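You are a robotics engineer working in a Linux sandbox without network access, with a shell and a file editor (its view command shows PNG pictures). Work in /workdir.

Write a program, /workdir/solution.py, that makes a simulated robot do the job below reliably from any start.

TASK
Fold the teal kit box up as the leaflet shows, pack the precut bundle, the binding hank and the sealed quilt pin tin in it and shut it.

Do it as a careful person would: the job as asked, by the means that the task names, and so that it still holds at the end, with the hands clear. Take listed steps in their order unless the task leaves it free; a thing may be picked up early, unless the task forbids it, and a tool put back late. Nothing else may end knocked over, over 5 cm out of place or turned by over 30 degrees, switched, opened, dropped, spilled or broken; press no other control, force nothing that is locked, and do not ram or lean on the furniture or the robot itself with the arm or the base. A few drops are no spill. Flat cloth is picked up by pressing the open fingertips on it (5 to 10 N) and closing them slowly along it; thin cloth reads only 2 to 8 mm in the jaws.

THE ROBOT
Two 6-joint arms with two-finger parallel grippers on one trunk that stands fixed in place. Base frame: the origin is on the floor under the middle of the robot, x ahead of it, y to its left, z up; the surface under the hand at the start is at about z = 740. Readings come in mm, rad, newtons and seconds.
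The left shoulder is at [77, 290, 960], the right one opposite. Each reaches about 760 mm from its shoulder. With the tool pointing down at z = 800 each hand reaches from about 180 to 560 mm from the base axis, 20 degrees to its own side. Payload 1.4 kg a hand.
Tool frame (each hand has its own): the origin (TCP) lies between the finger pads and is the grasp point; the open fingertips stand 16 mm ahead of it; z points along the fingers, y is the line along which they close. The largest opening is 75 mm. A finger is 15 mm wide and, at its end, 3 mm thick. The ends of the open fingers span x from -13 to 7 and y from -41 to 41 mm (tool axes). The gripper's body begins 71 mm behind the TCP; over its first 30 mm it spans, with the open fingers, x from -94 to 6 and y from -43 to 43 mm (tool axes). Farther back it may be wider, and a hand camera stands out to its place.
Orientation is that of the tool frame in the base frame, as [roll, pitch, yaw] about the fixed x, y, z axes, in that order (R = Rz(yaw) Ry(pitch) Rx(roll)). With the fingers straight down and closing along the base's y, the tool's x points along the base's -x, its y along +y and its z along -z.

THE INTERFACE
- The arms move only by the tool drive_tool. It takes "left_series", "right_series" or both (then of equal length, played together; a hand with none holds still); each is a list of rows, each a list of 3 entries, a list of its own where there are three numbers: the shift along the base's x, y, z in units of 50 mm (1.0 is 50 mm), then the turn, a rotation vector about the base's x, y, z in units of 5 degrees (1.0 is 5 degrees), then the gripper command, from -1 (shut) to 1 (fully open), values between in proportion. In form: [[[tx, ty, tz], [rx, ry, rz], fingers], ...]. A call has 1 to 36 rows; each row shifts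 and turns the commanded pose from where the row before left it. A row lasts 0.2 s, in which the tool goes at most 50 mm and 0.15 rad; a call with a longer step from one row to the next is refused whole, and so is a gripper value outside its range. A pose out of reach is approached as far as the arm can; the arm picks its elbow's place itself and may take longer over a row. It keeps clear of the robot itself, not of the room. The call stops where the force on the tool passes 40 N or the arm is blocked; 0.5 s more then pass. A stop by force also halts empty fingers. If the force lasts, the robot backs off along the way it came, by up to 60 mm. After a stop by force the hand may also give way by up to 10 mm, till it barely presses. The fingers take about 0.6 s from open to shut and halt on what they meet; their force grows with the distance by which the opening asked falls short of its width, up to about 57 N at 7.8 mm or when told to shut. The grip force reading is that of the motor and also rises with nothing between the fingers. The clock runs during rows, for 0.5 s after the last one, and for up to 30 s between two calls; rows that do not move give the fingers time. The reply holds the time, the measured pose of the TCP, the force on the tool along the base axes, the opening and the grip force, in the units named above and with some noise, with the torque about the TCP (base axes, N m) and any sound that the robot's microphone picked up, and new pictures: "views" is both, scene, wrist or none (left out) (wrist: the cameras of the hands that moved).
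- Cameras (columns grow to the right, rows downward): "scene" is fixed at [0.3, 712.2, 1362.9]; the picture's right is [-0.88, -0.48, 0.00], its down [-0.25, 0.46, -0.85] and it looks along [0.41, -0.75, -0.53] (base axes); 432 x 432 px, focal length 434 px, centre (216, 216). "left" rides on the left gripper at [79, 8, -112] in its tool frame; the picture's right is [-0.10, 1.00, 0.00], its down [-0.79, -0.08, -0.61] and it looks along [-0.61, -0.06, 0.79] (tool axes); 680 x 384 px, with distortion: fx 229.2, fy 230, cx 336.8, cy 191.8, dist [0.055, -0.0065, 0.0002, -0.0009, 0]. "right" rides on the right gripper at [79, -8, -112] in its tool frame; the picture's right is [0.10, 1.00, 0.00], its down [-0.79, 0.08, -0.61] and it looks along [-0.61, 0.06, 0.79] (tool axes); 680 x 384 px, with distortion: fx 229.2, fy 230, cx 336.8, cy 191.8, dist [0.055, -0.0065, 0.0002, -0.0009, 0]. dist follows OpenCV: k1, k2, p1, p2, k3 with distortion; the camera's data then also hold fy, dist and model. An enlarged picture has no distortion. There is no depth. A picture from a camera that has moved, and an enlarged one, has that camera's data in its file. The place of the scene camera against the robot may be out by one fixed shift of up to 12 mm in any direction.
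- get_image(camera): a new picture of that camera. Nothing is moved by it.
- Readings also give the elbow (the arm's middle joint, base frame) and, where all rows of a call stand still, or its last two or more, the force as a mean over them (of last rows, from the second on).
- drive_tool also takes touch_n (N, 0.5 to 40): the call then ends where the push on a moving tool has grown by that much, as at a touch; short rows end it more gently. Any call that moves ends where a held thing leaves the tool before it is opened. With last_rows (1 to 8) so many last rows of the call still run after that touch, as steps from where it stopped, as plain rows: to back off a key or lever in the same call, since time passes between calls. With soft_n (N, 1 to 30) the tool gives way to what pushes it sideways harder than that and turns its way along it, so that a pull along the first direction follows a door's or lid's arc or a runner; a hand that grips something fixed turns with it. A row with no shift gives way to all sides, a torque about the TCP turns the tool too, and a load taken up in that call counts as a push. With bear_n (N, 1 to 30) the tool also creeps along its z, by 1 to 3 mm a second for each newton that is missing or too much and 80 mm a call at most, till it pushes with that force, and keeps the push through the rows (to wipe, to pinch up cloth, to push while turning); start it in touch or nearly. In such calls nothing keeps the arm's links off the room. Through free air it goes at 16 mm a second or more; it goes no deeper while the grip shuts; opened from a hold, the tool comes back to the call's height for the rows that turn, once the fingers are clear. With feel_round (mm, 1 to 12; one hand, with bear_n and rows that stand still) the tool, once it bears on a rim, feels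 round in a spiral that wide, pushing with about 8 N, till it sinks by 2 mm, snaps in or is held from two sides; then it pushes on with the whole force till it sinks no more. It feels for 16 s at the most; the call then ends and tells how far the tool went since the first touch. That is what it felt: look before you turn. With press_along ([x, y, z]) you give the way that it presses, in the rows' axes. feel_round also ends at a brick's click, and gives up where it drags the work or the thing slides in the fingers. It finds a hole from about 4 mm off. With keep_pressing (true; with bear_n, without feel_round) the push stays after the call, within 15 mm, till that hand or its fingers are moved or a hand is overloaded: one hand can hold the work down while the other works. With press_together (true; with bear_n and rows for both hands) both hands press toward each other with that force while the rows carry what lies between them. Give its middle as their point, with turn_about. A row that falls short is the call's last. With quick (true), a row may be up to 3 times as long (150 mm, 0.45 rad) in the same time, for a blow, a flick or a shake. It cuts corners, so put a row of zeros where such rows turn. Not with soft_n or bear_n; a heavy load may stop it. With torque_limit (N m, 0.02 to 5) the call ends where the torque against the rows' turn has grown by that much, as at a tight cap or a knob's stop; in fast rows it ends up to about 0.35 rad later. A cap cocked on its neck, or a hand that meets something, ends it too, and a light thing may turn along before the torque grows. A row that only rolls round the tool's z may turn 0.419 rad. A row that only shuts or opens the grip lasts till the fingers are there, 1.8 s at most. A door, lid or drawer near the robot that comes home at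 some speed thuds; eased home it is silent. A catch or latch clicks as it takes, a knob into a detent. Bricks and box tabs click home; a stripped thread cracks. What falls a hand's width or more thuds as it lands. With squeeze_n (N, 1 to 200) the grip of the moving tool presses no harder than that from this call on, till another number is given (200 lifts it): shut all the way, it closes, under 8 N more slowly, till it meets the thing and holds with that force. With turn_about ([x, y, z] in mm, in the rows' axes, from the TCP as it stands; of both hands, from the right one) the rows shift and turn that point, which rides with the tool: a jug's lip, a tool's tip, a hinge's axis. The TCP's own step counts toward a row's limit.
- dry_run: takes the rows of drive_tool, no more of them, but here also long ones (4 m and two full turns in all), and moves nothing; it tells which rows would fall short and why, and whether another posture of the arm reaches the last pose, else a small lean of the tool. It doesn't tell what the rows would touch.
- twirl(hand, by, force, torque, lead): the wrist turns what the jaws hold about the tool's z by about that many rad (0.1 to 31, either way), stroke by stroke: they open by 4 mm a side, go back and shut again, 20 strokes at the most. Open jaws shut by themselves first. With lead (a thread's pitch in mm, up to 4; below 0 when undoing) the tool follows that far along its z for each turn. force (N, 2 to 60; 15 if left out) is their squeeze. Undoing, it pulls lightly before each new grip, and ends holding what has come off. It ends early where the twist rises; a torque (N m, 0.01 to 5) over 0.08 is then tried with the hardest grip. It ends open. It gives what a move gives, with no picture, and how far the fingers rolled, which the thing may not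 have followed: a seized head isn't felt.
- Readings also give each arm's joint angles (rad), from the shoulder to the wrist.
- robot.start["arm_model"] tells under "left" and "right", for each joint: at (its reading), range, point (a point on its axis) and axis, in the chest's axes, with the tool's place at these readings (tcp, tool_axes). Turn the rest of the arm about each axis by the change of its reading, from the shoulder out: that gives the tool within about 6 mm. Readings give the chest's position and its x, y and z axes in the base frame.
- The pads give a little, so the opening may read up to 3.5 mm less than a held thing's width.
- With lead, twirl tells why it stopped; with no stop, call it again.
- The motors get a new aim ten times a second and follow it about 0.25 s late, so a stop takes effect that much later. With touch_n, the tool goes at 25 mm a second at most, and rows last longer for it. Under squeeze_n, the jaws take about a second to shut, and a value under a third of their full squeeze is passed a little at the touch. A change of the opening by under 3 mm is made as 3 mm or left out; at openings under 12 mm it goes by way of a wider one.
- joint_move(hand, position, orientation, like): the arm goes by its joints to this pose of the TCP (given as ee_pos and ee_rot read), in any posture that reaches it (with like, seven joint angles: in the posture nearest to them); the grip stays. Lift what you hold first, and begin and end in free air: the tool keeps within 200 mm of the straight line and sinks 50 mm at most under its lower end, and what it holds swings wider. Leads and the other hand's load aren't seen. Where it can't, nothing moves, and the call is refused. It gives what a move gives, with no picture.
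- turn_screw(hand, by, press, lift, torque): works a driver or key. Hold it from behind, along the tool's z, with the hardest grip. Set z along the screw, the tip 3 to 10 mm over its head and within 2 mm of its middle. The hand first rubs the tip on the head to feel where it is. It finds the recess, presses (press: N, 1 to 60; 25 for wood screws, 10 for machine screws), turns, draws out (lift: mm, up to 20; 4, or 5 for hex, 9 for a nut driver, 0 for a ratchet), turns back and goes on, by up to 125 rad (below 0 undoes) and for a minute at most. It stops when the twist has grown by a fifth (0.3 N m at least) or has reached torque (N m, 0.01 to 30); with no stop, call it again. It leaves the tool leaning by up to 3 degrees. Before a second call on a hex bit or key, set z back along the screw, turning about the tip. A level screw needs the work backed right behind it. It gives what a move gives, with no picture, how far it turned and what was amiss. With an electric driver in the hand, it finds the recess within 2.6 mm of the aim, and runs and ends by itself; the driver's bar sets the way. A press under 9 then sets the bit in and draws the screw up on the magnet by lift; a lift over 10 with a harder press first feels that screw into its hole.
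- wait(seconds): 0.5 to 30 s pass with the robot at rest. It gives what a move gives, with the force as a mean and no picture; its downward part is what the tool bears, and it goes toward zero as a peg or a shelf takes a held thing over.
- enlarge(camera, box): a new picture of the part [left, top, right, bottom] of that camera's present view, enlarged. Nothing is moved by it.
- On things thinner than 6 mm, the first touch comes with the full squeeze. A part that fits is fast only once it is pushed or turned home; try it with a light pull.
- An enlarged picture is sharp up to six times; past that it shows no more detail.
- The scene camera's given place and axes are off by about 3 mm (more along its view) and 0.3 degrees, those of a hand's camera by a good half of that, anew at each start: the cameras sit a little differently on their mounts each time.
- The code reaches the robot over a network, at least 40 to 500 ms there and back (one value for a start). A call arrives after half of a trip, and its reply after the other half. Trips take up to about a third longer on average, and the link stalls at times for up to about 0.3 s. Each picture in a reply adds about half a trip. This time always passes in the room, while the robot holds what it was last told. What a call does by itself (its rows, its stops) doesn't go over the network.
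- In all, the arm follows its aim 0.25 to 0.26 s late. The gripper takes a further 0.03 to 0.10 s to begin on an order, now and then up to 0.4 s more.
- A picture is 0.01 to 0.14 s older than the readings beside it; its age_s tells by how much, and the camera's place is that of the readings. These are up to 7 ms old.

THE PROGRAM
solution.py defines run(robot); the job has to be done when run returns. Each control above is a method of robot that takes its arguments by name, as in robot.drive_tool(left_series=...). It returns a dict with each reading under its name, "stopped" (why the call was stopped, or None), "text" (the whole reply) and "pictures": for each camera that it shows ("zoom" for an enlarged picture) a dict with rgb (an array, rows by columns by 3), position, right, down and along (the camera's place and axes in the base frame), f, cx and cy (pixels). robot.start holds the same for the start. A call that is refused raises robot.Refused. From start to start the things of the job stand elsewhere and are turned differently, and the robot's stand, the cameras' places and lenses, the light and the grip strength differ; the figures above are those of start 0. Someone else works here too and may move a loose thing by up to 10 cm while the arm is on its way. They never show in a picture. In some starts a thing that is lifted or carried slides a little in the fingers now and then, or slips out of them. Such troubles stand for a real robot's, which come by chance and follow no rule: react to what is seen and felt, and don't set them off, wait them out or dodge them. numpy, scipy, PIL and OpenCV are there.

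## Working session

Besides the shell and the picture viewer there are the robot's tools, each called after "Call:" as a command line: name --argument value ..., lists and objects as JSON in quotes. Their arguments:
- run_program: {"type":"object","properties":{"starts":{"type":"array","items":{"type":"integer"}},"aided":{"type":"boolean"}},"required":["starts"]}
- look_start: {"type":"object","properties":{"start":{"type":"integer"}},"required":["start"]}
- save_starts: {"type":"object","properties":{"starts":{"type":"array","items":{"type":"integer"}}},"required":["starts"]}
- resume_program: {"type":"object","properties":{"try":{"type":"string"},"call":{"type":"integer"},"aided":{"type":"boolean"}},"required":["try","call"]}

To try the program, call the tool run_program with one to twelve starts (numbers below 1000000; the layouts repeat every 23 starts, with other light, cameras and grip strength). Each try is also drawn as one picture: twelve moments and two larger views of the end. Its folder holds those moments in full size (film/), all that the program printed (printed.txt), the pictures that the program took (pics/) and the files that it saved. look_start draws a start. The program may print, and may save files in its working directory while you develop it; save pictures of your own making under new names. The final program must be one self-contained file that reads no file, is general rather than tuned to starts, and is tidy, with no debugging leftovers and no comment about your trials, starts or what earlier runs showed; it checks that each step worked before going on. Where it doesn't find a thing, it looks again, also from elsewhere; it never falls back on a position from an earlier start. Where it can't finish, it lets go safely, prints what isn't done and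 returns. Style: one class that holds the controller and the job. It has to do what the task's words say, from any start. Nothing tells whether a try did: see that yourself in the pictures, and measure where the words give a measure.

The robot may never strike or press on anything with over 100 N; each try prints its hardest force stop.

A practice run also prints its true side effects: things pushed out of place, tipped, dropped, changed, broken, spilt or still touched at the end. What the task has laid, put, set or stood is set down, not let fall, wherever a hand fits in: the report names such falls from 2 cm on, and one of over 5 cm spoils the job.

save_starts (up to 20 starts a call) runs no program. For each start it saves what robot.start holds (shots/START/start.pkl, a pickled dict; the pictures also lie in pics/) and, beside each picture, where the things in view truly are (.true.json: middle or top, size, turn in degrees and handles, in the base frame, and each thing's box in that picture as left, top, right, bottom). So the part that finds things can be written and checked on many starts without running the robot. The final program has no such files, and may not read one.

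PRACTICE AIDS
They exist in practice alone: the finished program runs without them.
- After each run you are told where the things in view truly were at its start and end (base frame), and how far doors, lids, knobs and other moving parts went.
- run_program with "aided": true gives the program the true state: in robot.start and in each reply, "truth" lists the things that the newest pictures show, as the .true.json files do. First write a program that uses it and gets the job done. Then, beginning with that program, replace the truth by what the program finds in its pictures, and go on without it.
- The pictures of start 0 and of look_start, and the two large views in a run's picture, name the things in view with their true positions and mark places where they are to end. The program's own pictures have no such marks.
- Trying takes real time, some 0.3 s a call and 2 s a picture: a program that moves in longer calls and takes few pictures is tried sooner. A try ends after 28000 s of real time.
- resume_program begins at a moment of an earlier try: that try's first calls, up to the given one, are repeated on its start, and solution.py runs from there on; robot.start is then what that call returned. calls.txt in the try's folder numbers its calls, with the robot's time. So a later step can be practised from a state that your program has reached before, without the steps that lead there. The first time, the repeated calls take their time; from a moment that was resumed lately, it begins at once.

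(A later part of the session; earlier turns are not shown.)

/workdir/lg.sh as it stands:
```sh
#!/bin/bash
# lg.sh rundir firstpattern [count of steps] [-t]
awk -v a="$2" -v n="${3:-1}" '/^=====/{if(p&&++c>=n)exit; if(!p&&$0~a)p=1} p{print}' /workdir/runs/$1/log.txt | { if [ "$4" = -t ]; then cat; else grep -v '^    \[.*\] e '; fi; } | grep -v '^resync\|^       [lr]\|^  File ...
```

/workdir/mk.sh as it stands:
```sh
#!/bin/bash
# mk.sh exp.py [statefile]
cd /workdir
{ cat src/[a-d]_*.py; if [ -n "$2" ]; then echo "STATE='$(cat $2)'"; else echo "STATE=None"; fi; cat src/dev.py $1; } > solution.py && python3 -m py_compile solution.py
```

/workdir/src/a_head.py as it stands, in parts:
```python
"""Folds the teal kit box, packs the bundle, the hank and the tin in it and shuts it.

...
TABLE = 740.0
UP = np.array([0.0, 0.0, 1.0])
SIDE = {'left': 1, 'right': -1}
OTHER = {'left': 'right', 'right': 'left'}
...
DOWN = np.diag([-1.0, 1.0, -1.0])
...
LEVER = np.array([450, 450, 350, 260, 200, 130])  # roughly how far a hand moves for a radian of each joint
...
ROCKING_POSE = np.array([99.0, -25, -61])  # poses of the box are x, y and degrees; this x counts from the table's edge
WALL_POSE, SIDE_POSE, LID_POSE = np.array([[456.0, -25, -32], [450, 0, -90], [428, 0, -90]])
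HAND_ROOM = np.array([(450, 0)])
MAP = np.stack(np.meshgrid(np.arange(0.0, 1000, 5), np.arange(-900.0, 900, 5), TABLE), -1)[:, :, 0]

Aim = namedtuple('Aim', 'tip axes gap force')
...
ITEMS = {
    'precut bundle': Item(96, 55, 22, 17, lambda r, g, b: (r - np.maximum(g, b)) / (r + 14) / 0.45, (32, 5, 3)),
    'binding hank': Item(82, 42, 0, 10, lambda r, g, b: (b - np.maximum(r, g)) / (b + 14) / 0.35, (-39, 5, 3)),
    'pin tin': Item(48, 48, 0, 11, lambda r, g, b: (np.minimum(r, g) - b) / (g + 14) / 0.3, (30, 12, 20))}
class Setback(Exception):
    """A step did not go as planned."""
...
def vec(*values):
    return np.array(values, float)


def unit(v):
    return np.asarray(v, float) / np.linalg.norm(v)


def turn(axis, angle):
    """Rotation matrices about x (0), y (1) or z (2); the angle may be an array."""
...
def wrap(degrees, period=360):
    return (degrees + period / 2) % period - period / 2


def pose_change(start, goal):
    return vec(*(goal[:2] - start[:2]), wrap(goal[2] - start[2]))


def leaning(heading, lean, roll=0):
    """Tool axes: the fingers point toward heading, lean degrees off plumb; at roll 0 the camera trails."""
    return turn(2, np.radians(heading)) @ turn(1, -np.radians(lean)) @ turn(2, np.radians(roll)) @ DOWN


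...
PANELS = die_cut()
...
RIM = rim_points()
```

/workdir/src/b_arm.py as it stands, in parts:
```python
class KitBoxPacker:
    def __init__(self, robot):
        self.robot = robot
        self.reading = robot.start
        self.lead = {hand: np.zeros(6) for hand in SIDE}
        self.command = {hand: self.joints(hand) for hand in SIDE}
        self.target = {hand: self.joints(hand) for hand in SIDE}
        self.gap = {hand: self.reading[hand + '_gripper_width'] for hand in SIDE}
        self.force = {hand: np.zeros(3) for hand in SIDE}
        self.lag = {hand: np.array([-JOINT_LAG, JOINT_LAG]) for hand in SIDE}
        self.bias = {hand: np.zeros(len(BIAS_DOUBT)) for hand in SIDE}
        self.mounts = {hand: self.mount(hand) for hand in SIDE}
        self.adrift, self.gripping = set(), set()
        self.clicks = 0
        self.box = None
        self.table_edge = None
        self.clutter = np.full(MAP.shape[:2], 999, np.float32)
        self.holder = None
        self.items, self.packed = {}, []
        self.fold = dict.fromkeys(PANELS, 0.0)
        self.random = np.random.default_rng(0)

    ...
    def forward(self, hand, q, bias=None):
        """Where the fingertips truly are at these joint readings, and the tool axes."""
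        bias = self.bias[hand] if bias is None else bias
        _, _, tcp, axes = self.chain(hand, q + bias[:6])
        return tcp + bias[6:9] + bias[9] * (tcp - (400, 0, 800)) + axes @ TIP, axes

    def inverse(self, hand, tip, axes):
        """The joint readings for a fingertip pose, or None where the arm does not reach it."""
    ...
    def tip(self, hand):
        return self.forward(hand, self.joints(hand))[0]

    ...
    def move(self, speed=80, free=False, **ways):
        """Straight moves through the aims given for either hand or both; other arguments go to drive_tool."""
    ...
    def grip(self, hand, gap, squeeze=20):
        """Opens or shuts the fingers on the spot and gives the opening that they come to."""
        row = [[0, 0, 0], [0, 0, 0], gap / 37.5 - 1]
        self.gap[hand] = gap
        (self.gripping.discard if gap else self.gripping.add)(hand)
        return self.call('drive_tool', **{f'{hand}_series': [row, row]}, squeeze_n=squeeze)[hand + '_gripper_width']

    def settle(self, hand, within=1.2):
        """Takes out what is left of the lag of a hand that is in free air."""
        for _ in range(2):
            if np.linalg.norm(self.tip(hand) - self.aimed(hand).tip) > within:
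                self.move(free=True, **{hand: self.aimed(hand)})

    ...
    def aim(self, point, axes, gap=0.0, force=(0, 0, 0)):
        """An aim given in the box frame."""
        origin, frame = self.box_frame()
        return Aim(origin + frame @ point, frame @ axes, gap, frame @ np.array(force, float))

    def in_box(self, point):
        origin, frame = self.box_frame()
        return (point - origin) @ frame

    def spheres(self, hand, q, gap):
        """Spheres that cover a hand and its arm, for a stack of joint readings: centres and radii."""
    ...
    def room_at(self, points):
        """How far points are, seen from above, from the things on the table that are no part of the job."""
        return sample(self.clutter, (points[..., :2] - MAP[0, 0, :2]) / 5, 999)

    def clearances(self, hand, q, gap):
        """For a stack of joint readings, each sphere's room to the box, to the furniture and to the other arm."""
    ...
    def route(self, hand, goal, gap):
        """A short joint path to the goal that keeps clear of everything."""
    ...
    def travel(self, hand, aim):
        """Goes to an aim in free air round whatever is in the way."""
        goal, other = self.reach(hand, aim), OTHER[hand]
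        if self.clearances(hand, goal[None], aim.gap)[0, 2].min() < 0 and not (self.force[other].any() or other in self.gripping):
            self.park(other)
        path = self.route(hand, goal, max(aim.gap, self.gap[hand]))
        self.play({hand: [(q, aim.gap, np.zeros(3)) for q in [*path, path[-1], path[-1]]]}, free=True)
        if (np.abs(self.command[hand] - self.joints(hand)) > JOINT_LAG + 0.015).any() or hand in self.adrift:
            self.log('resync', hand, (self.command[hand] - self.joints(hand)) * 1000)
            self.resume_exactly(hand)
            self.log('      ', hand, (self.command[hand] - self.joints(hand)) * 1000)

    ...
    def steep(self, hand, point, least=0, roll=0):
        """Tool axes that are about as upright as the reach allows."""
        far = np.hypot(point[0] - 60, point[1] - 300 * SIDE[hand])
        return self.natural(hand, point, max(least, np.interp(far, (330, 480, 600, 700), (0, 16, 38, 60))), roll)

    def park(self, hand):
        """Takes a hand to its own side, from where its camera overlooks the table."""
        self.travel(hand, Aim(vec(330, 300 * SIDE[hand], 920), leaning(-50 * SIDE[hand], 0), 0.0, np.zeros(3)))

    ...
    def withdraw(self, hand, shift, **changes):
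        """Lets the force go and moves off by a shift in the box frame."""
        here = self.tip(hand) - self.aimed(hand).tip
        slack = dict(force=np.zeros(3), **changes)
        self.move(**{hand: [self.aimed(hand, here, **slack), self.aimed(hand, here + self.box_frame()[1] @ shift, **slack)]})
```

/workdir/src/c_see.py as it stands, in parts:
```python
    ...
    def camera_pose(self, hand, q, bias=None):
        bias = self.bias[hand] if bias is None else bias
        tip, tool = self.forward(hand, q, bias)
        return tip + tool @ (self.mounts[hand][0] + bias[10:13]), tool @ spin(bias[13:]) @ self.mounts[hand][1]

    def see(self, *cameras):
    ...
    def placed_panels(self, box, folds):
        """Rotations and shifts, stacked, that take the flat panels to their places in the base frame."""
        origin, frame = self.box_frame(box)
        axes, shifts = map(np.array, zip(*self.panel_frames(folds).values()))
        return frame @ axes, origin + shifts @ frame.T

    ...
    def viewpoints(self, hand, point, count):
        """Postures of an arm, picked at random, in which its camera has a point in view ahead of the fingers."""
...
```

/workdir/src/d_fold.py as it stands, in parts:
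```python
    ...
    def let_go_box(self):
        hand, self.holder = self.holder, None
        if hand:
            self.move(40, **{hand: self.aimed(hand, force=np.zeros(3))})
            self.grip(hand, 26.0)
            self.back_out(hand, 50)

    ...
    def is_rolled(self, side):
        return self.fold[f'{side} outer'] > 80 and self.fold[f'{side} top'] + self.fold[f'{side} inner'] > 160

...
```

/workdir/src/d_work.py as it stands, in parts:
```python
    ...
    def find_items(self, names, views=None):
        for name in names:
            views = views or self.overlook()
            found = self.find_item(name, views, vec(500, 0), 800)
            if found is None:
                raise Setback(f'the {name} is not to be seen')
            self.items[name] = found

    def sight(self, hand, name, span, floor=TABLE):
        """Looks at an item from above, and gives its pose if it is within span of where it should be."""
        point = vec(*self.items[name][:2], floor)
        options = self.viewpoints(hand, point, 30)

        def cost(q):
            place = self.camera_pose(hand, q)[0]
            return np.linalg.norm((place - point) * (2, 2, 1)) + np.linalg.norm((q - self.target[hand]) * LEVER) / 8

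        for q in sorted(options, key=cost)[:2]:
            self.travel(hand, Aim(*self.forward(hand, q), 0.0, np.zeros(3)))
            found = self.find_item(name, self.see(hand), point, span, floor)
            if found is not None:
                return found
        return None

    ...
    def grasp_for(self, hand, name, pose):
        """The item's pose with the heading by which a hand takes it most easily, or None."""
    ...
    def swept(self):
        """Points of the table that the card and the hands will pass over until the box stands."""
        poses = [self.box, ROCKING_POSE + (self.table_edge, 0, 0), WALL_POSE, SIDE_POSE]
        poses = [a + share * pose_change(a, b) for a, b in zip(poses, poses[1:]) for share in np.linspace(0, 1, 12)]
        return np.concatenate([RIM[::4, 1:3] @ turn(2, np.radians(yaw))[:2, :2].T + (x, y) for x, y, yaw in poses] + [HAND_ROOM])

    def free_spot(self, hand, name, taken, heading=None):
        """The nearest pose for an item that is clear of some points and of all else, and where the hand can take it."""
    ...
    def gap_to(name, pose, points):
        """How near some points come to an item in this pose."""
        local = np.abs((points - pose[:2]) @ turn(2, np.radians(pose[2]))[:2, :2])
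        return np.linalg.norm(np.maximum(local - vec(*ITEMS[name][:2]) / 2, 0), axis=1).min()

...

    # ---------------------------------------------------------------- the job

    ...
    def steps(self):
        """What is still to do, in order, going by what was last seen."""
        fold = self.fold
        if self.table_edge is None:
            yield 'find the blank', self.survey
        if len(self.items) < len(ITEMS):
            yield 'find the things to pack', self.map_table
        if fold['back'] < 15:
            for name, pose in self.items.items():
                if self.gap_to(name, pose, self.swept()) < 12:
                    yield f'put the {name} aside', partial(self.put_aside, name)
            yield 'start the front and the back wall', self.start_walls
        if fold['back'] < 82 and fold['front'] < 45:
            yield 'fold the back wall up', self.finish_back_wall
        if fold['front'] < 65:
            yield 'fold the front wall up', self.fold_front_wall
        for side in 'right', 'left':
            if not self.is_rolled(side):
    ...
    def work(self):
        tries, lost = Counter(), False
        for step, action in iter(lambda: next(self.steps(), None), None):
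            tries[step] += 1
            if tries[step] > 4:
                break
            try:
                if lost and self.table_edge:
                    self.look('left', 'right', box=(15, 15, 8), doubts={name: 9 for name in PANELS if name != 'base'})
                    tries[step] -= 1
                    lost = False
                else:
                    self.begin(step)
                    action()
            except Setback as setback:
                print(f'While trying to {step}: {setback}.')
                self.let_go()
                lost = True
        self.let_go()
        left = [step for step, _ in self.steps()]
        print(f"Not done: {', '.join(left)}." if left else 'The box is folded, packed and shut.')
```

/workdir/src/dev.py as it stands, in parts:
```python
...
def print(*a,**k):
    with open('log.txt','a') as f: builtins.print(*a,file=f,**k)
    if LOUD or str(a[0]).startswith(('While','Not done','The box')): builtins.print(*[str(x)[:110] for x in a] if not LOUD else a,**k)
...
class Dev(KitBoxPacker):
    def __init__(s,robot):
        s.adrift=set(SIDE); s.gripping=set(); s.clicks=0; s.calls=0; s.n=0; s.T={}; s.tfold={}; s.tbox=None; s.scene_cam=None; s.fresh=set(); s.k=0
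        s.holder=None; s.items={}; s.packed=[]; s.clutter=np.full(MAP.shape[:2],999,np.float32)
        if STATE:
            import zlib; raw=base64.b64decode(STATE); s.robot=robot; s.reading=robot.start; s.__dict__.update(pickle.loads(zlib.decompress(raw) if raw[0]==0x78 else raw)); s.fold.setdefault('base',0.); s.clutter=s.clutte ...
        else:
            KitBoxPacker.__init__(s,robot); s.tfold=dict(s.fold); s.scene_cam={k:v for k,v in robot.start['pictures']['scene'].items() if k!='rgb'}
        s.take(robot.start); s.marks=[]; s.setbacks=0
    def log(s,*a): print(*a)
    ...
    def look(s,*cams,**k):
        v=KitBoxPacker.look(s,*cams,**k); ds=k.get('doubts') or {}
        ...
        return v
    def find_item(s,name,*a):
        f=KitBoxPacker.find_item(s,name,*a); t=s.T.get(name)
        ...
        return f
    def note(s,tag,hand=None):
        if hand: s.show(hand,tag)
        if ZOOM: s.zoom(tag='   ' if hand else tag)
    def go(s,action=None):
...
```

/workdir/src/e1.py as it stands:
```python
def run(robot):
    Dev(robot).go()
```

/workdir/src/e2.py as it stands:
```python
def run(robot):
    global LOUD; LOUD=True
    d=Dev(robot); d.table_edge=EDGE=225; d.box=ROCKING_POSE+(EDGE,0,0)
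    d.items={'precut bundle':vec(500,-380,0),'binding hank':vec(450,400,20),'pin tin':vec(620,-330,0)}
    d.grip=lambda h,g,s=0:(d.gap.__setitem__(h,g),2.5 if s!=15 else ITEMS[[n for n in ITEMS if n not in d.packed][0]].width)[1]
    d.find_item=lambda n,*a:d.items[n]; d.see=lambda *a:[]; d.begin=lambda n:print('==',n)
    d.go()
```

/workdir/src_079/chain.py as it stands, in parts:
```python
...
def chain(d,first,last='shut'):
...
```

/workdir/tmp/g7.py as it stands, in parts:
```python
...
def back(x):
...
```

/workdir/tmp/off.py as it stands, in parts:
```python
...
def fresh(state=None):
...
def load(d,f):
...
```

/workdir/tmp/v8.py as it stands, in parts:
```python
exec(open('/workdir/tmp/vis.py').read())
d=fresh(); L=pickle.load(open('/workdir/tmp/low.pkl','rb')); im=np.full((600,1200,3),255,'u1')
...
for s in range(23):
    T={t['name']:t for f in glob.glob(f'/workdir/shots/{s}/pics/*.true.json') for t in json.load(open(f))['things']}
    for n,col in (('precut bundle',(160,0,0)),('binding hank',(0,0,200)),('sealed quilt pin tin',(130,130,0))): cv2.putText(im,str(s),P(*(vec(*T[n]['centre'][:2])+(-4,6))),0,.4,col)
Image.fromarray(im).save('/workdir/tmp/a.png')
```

View /workdir/tmp/a.png

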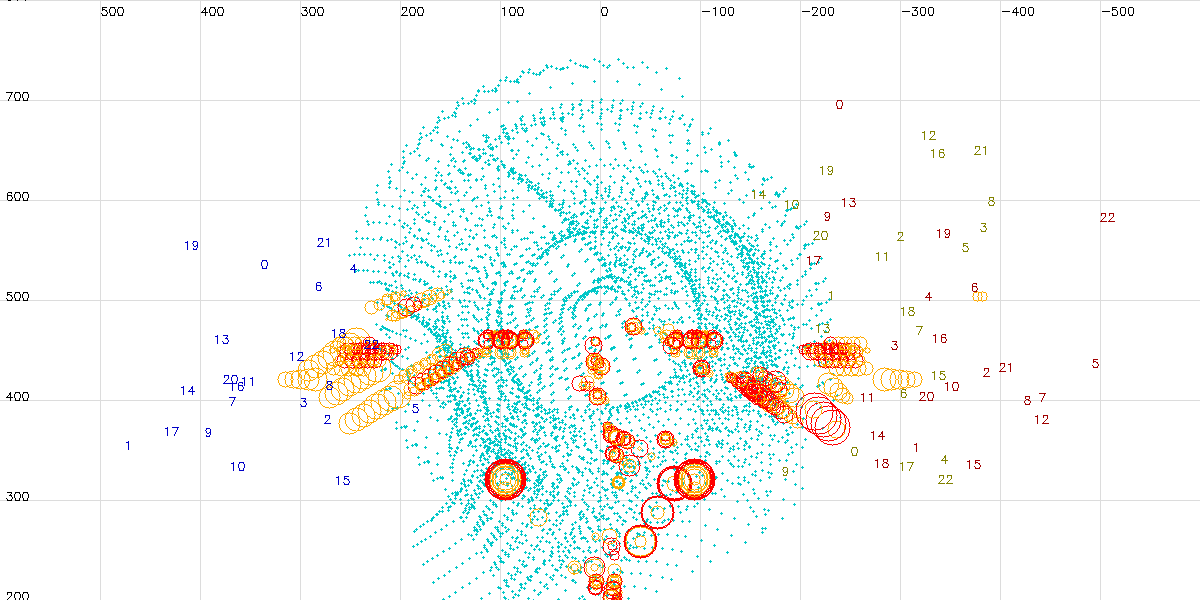

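```bash
cd /workdir && python3 - <<'EOF'
p='/workdir/src/a_head.py'; s=open(p).read()
s=s.replace("HAND_ROOM = np.array([(450, 0)])\n","HAND_ROOM = np.mgrid[360:481:20, -280:281:20].reshape(2, -1).T  # where the hands come down to the table beside the box\n")
open(p,'w').write(s)
EOF
cat > tmp/v9.py <<'EOF'
exec(open('/workdir/tmp/vis.py').read())
import json
EDGE={**dict.fromkeys((1,2,4,7,10,15,17),228),**dict.fromkeys((0,3,6,13,19),330)}
for s in range(23):
    d=fresh(); T={t['name']:t for f in glob.glob(f'/workdir/shots/{s}/pics/*.true.json') for t in json.load(open(f))['things']}
    d.table_edge=EDGE.get(s,275); t=T['teal kit box']; d.box=vec(*t['centre'][:2],t['yaw']); d.target={h:d.inverse(h,vec(330,300*SIDE[h],920),leaning(-50*SIDE[h],0)) for h in SIDE}
    for n in ITEMS: t=T[{'pin tin':'sealed quilt pin tin'}.get(n,n)]; d.items[n]=vec(*t['centre'][:2],(t['yaw']+90)%180)
    c=T.get('folded t-shirt'); cy=c['centre'][1] if c else d.items['precut bundle'][1]-200
    d.clutter=np.hypot(np.maximum(MAP[...,1]-cy-110,0),np.maximum(MAP[...,0]-d.table_edge-260,0)).astype('f4'); out=[]; t0=time.time()
    def can(n,h):
        for k in range(2):
            g=d.grasp_for(h,n,d.items[n])
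            if g is not None: return
            card=np.concatenate([(p.outline@a[:2,:2].T+sh[:2]) for p,a,sh in zip(PANELS.values(),*d.placed_panels(d.box,{}))])
            goal=d.free_spot(h,n,card,d.items[n][2]); out.append(f'PULL {n[-4:]} {d.items[n].round()} by {(goal-d.items[n])[:2].round()}'); d.items[n]=goal
    try:
        for n in ITEMS:
            h='left' if d.items[n][1]>0 else 'right'
            if d.gap_to(n,d.items[n],d.swept())<12: can(n,h); g=d.free_spot(h,n,d.swept()); out.append(f'park {n[-4:]} {(g-d.items[n])[:2].round()}'); d.items[n]=g
        d.box=SIDE_POSE.copy(); d.fold.update({n:90 for n in PANELS if n.split()[-1] in('front','back','ear','outer','top','inner')})
        for n in ITEMS:
            can(n,'left' if d.items[n][1]>0 else 'right'); d.items[n]=vec(450,0,0)
    except Setback as e: out.append(repr(e))
    print(s,'%.1fs'%(time.time()-t0),'; '.join(out).replace('  ',' ').replace('.',''))
EOF
python3 tmp/v9.py
```

```text
0 0.2s park tin [311 -89]; PULL ndle [ 696 -241  24] by [-36 16]
1 0.1s park ndle [ 7 -27]; park tin [ 35 -52]
2 0.1s park hank [-36 59]; park tin [ 6 -43]
3 0.3s PULL ndle [ 455 -296  63] by [-35 56]; park ndle [225 -45]; park hank [ 7 50]; PULL tin [ 573 -385 176] by [-3 55]
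4 0.1s park hank [23 70]
5 0.1s park hank [-47 147]
6 0.1s park hank [41 35]; park tin [ -2 -55]
7 0.1s park tin [ -5 -24]
8 0.1s park hank [ 5 76]
9 0.2s park ndle [ 31 -41]; park tin [ 271 -188]
10 0.1s park tin [ 4 -81]; PULL ndle [ 414 -349  34] by [ 6 19]
11 0.1s park ndle [ 2 -80]
12 0.1s park hank [ 6 39]; PULL ndle [ 381 -439  55] by [-21 -26]
13 0.2s PULL ndle [ 598 -246 110] by [-13 -54]; park ndle [0 0]; park tin [203 -5]
14 0.2s PULL ndle [ 365 -275  34] by [-5 5]; park ndle [210 -15]; park tin [ 69 -114]
15 0.1s park hank [25 70]
16 0.0s park ndle [ 3 -8]
17 0.3s PULL ndle [ 540 -211  73] by [15 1]; park ndle [ 60 -60]; PULL tin [ 334 -304  41] by [-4 64]; park tin [ 225 -120]
18 0.2s park ndle [278 -6]; park hank [-2 81]; park tin [111 -85]
19 0.1s park tin [ 15 -16]
20 0.1s park ndle [ 1 -21]; park tin [ 20 -52]
21 0.0s park hank [-3 37]
22 0.1s park hank [ -6 114]
```

```bash
cd /workdir && python3 - <<'EOF'
p='/workdir/src/d_work.py'; s=open(p).read()
a=s.index("    def sight("); b=s.index("    # ---------------------------------------------------------------- the job")
s=s[:a]+'''    def sight(self, hand, name, floor):
        """Looks at an item from above; tells whether it is near where it should be."""
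        point = vec(*self.items[name][:2], TABLE + floor)

        def cost(q):
            return np.linalg.norm((self.camera_pose(hand, q)[0] - point) * (2, 2, 1)) + np.linalg.norm((q - self.target[hand]) * LEVER) / 8

        for q in sorted(self.viewpoints(hand, point, 30), key=cost)[:2]:
            self.travel(hand, Aim(*self.forward(hand, q), 0.0, np.zeros(3)))
            found = self.find_item(name, self.see(hand), point, 150, point[2])
            if found is not None:
                self.items[name] = found
                return True
        return False

    def locate(self, name):
        """Finds an item, wherever it has got to, and gives the hand that is to take it."""
        for _ in range(2):
            hand = 'left' if self.items[name][1] > 0 else 'right'
            self.park(OTHER[hand])
            if self.sight(hand, name, 0):
                return hand
            self.find_items([name])
        raise Setback(f'the {name} is not to be seen from near by')

    def is_boxed(self, pose):
        return self.is_rolled('left') and (np.abs(self.in_box(vec(*pose[:2], 0))[:2]) < (90, 55)).all()

    def grasp_aim(self, grasp, height=0.0, gap=0.0):
        """The aim at which a hand holds an item; a grasp is the item's x, y and heading and the lean of the fingers."""
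        ahead = turn(2, np.radians(grasp[2]))[:, 0] * 0.15 * grasp[3]
        return Aim(vec(*grasp[:2], TABLE + 5 + height) + ahead, leaning(*grasp[2:]), gap, np.zeros(3))

    def ease(self, hand, name, grasp):
        """How much room a hand and its joints have at a grasp; under 0 it will not do."""
        postures = [self.inverse(hand, *self.grasp_aim(grasp, height)[:2]) for height in (0, 45)]
        if min(map(self.joint_room, postures)) < 0.05:
            return -1
        gap = ITEMS[name].width + 16
        centres, radii = self.spheres(hand, postures[0][None], gap)
        card, furniture, _ = self.clearances(hand, postures[0][None], gap)[0]
        low = centres[0, :, 2] - radii < TABLE + 20
        others = [self.gap_to(other, pose, centres[0, low, :2]) - 8 for other, pose in self.items.items() if other != name]
        return min(card[~low].min() + 4, furniture[~low].min() + 5, *others, 150 * min(map(self.joint_room, postures)))

    def grasp_for(self, hand, name, pose, lean):
        """The easiest grasp of an item in this pose with this lean, or None."""
        turns = range(0, 360, 15) if ITEMS[name].length == ITEMS[name].width else (0, 180)
        ease, *grasp = max((self.ease(hand, name, grasp), *grasp) for grasp in [vec(*pose, lean) + (0, 0, k, 0) for k in turns])
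        return np.array(grasp) if ease > 0 else None

    @staticmethod
    def gap_to(name, pose, points):
        """How near some points come to an item in this pose."""
        local = np.abs((points - pose[:2]) @ turn(2, np.radians(pose[2]))[:2, :2])
        return np.linalg.norm(np.maximum(local - vec(*ITEMS[name][:2]) / 2, 0), axis=1).min()

    def card_room(self, coming):
        """Points of the table that the card covers or, with coming, that it and the hands will sweep until the box stands."""
        if not coming:
            axes, shifts = (part[RIM[:, 0].astype(int)] for part in self.placed_panels(self.box, {}))
            return np.einsum('nij,nj->ni', axes[:, :2, :2], RIM[:, 1:3]) + shifts[:, :2]
        poses = [self.box, ROCKING_POSE + (self.table_edge, 0, 0), WALL_POSE, SIDE_POSE]
        poses = [a + share * pose_change(a, b) for a, b in zip(poses, poses[1:]) for share in np.linspace(0, 1, 12)]
        return np.concatenate([RIM[::4, 1:3] @ turn(2, np.radians(yaw))[:2, :2].T + (x, y) for x, y, yaw in poses] + [HAND_ROOM])

    def free_poses(self, hand, name, taken, heading=None):
        """Poses for an item that are clear of some points and of all else, the nearest first; by default it points at the arm."""
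        spots = MAP[::3, ::3, :2].reshape(-1, 2)
        spots = spots[(self.room_at(spots[None])[0] > 55) & (np.abs(spots[:, 0] - self.table_edge - 230) < 175)]
        others = np.array([pose[:2] for other, pose in self.items.items() if other != name])
        for spot in sorted(spots, key=lambda spot: np.linalg.norm(spot - self.items[name][:2]))[:900]:
            pose = vec(*spot, np.degrees(np.arctan2(spot[1] - 300 * SIDE[hand], spot[0] - 60)) if heading is None else heading)
            if self.gap_to(name, pose, others) > 70 and self.gap_to(name, pose, taken) > 28:
                yield pose

    def pull_in(self, hand, name):
        """Drags an item, with the fingertips on its top, to where it can be taken."""
        start = self.items[name]
        for goal in self.free_poses(hand, name, self.card_room(False), start[2]):
            way = goal - start
            if np.linalg.norm(way) > 40 and any(all(self.grasp_for(hand, name, start + share * way, lean) is not None
                                                    for share in (0.7, 1)) for lean in (40, 15, 0)):
                first, last = (vec(*(start + share * way)[:2], TABLE + 17) for share in (0, 1.3))
                rest = Aim(first + 25 * UP, self.steep(hand, first, 28), 20.0, np.zeros(3))
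                self.travel(hand, rest)
                self.move(40, **{hand: [rest._replace(tip=first + 2 * UP), rest._replace(tip=first, force=-4 * UP),
                                        rest._replace(tip=last, force=-4 * UP + 2 * unit(last - first))]})
                self.items[name] = goal
                return self.withdraw(hand, (0, 0, 35))
        raise Setback(f'there is no room for the {name}')

    def pick(self, hand, name, grasp):
        floor, width = 3 * self.is_boxed(grasp), ITEMS[name].width
        self.travel(hand, self.grasp_aim(grasp, 85 if floor else 45, width + 20.0))
        self.settle(hand)
        found = grasp if floor else self.find_item(name, self.see(hand), grasp, 60)
        if found is None or np.linalg.norm(found[:2] - grasp[:2]) > 16:
            raise Setback(f'the {name} is no longer where it was')
        self.move(50, free=True, **{hand: self.grasp_aim(grasp, floor + 20, width + 20.0)})
        self.settle(hand)
        self.move(30, **{hand: self.grasp_aim(grasp, floor, width + 20.0)})
        if not width - 10 < self.grip(hand, 0.0, 15) < width + 4:
            raise Setback(f'the {name} is not between the fingers')
        self.note('picked', hand)

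    def set_down(self, hand, name, grasp, floor=0.0):
        self.move(50, free=True, **{hand: self.grasp_aim(grasp, floor + 8)})
        self.settle(hand)
        self.move(20, **{hand: self.grasp_aim(grasp, floor)._replace(force=-2 * UP)})
        self.note('down', hand)
        self.grip(hand, ITEMS[name].width + 14.0)
        self.items[name] = grasp[:3]
        self.withdraw(hand, (0, 0, 85 if floor else 45))

    def carry(self, hand, name, grasp, way, goal, floor=0.0):
        """Takes an item along a way of aims to a goal; where it cannot get there, it is put back."""
        self.pick(hand, name, grasp)
        lifted = self.grasp_aim(grasp, 85 if self.is_boxed(grasp) else 35)
        try:
            self.move(**{hand: lifted})
            self.travel(hand, way[0])
            self.move(free=True, **{hand: way})
        except Setback:
            if self.reading[hand + '_gripper_width'] > ITEMS[name].width - 10:
                self.travel(hand, lifted)
                self.set_down(hand, name, grasp, 3 * self.is_boxed(grasp))
            raise
        self.set_down(hand, name, goal, floor)

    def put_aside(self, name, hand=None):
        """Sets an item down out of the way, and so that it can be taken for packing."""
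        hand, taken = hand or self.locate(name), self.card_room(not self.is_rolled('left'))
        grasps = [self.grasp_for(hand, name, self.items[name], lean) for lean in (40, 28, 15, 0, 46)]
        for pose in self.free_poses(hand, name, taken) if any(grasp is not None for grasp in grasps) else ():
            if self.ease(hand, name, vec(*pose, 40)) > 8:
                for grasp in grasps:
                    if grasp is not None and self.ease(hand, name, goal := vec(*pose, grasp[3])) > 0:
                        return self.carry(hand, name, grasp, [self.grasp_aim(goal, 35)], goal)
        self.pull_in(hand, name)

    def pack(self, name):
        self.let_go_box()
        hand = self.locate(name)
        grasp = self.grasp_for(hand, name, self.items[name], 40)
        if grasp is None:
            return self.put_aside(name, hand)
        x, y, floor = ITEMS[name].place
        goal, *over = (vec(*self.aim(vec(*spot, 0), DOWN).tip[:2], self.box[2] + 90, 40)
                       for spot in ((x, y), (-175 * SIDE[hand], -25), (x, -25), (x, y)))
        self.carry(hand, name, grasp, [self.grasp_aim(pose, 80) for pose in over[2 * self.is_boxed(grasp):]], goal, floor)
        if not self.sight(hand, name, floor):
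            raise Setback(f'the {name} is not in the box')
        self.look(hand, box=(5, 5, 3), stay=True)
        miss = self.in_box(vec(*self.items[name][:2], 0))[:2] - (x, y)
        self.log('miss', miss, wrap(self.items[name][2] - self.box[2] - 90, 180))
        if (np.abs(miss) < (14, 57 - ITEMS[name].length / 2)).all():
            self.packed.append(name)

'''+s[b:]
s=s.replace("self.gap_to(name, pose, self.swept())","self.gap_to(name, pose, self.card_room(True))").replace("tries[step] > 4","tries[step] > 6")
open(p,'w').write(s)
p='/workdir/src/b_arm.py'; s=open(p).read()
s=s.replace("path = self.route(hand, goal, max(aim.gap, self.gap[hand]))","path = self.route(hand, goal, max(aim.gap, self.reading[hand + '_gripper_width']))")
open(p,'w').write(s)
EOF
cat > tmp/v9.py <<'EOF'
exec(open('/workdir/tmp/vis.py').read())
import json
EDGE={**dict.fromkeys((1,2,4,7,10,15,17),228),**dict.fromkeys((0,3,6,13,19),330)}
for s in range(23):
    d=fresh(); T={t['name']:t for f in glob.glob(f'/workdir/shots/{s}/pics/*.true.json') for t in json.load(open(f))['things']}
    d.table_edge=EDGE.get(s,275); t=T['teal kit box']; d.box=vec(*t['centre'][:2],t['yaw']); d.target={h:d.inverse(h,vec(330,300*SIDE[h],920),leaning(-50*SIDE[h],0)) for h in SIDE}
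    for n in ITEMS: t=T[{'pin tin':'sealed quilt pin tin'}.get(n,n)]; d.items[n]=vec(*t['centre'][:2],(t['yaw']+90)%180)
    c=T.get('folded t-shirt'); cy=c['centre'][1] if c else d.items['precut bundle'][1]-200
    d.clutter=np.hypot(np.maximum(MAP[...,1]-cy-110,0),np.maximum(MAP[...,0]-d.table_edge-260,0)).astype('f4'); out=[]; t0=time.time()
    d.log=lambda *a:0; d.sight=lambda *a:True; d.travel=d.look=d.withdraw=lambda *a,**k:0; d.move=lambda *a,**k:out.append('PULL %s'%(k['right'][-1].tip-k['right'][0].tip)[:2].round())
    def carry(h,n,g,way,goal,floor=0):
        d.items[n]=goal[:3]
        for a in way+[d.grasp_aim(goal,floor)]: assert d.inverse(h,*a[:2]) is not None
        if not floor: out.append(f'park {n[-4:]} L{g[3]:.0f} {(goal-g)[:2].round()}')
    d.carry=carry
    try:
        for n in ITEMS:
            for k in range(4):
                if d.gap_to(n,d.items[n],d.card_room(True))<12: d.put_aside(n)
        d.box=SIDE_POSE.copy(); d.fold.update({n:90 for n in PANELS if n.split()[-1] in('front','back','ear','outer','top','inner')}); out.append('|')
        for n in ITEMS:
            for k in range(4):
                if n not in d.packed: d.pack(n)
    except Setback as e: out.append(repr(e))
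    print(s,'%.0fs'%(time.time()-t0),len(d.packed),' '.join(out).replace('  ',' ').replace('.',''))
EOF
python3 tmp/v9.py
```

```text
0 4s 3 PULL [ 53 -18] PULL [ 0 663] park tin L40 [ 0 105] | park ndle L46 [-6 1]
1 0s 3 park ndle L40 [ 7 -27] park tin L40 [ 35 -52] |
2 0s 3 park hank L40 [-21 59] park tin L40 [ 21 -28] |
3 1s 3 PULL [52 -5] PULL [-39 -39] PULL [-39 39] PULL [-39 -39] park hank L40 [ 7 50] | park ndle L0 [0 0] PULL [-4 72]
4 0s 3 park hank L40 [23 55] |
5 0s 3 park hank L40 [-32 147] |
6 0s 3 park hank L40 [41 20] park tin L40 [-17 -40] |
7 0s 3 park tin L40 [ -5 -24] |
8 0s 3 park hank L40 [ 5 76] |
9 2s 3 park ndle L40 [ 31 -41] PULL [ 21 -49] PULL [ 39 -39] PULL [-39 39] PULL [ 39 -39] |
10 0s 3 park tin L40 [ 19 -66] | park ndle L15 [6 4]
11 0s 3 park ndle L40 [ 2 -80] |
12 0s 3 park hank L40 [ 6 39] | park ndle L28 [-6 4]
13 0s 3 PULL [-17 -51] park tin L40 [203 -5] |
14 0s 3 park ndle L28 [205 -10] park tin L40 [ 54 -69] |
15 0s 3 park hank L40 [40 70] |
16 0s 3 park ndle L40 [ 3 -8] |
17 3s 3 PULL [-39 -38] PULL [ 39 -39] PULL [ 39 -39] PULL [-5 83] PULL [-39 39] PULL [ 39 -39] PULL [-39 39] |
18 2s 3 park ndle L40 [278 -6] park hank L40 [-2 81] PULL [-90  6] PULL [-39 39] PULL [-39 -39] PULL [39 39] |
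19 0s 3 park tin L40 [ 15 -16] |
20 0s 3 park ndle L40 [ 1 -21] park tin L40 [ 20 -52] |
21 0s 3 park hank L40 [-3 22] |
22 0s 3 park hank L40 [ -6 114] |
```

```bash
cd /workdir && python3 - <<'EOF'
p='/workdir/src/d_work.py'; s=open(p).read()
a=s.index("        grasps = [self.grasp_for(hand, name, self.items[name], lean)"); b=s.index("    def pack(")
s=s[:a]+'''        grasps = [grasp for lean in (40, 28, 15, 0, 46) if (grasp := self.grasp_for(hand, name, self.items[name], lean)) is not None]
        if not grasps:
            return self.pull_in(hand, name)
        for pose in self.free_poses(hand, name, taken):
            if self.ease(hand, name, vec(*pose, 40)) > 8:
                for grasp in grasps:
                    if self.ease(hand, name, goal := vec(*pose, grasp[3])) > 0:
                        return self.carry(hand, name, grasp, [self.grasp_aim(goal, 35)], goal)
        raise Setback(f'there is no room for the {name}')

'''+s[b:]
s=s.replace("if self.gap_to(name, pose, self.card_room(True)) < 12:","if self.gap_to(name, pose, self.card_room(True)) < 12 and self.tries[f'put the {name} aside'] < 4:")
s=s.replace("        tries, lost = Counter(), False\n","        lost = False\n").replace("            tries[step] += 1","            self.tries[step] += 1").replace("if tries[step] > 6","if self.tries[step] > 6").replace("                    tries[step] -= 1","                    self.tries[step] -= 1")
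open(p,'w').write(s)
p='/workdir/src/b_arm.py'; s=open(p).read()
s=s.replace("        self.items, self.packed = {}, []\n","        self.items, self.packed = {}, []\n        self.tries = Counter()\n")
open(p,'w').write(s)
p='/workdir/src/dev.py'; s=open(p).read()
s=s.replace("s.holder=None; s.items={}","s.tries=Counter(); s.holder=None; s.items={}")
open(p,'w').write(s)
EOF
sed -i "s/else d.items\['precut bundle'\]\[1\]-200/else min(-570,d.items['precut bundle'][1]-200)/" tmp/v9.py; python3 tmp/v9.py | grep "PULL\|Setb\|L[0-24][0-8] "| grep -v "^[0-9]* 0s 3 \(park [a-z]* L40 \[[-0-9 ]*\] \)*|$"
```

```text
0 0s 3 park tin L40 [ 41 -89] | park ndle L46 [-6 1]
10 0s 3 park tin L40 [ 19 -66] | park ndle L15 [6 4]
12 0s 3 park hank L40 [ 6 39] | park ndle L28 [-6 4]
13 0s 3 PULL [-17 -51] park tin L40 [203 -5] |
```

```bash
cd /workdir && ./mk.sh src/e2.py && python3 dry.py 2>&1 | tail -4 && ./mk.sh src/e1.py
```

```text
== shut the lid
The box is folded, packed and shut.

dry ok
```

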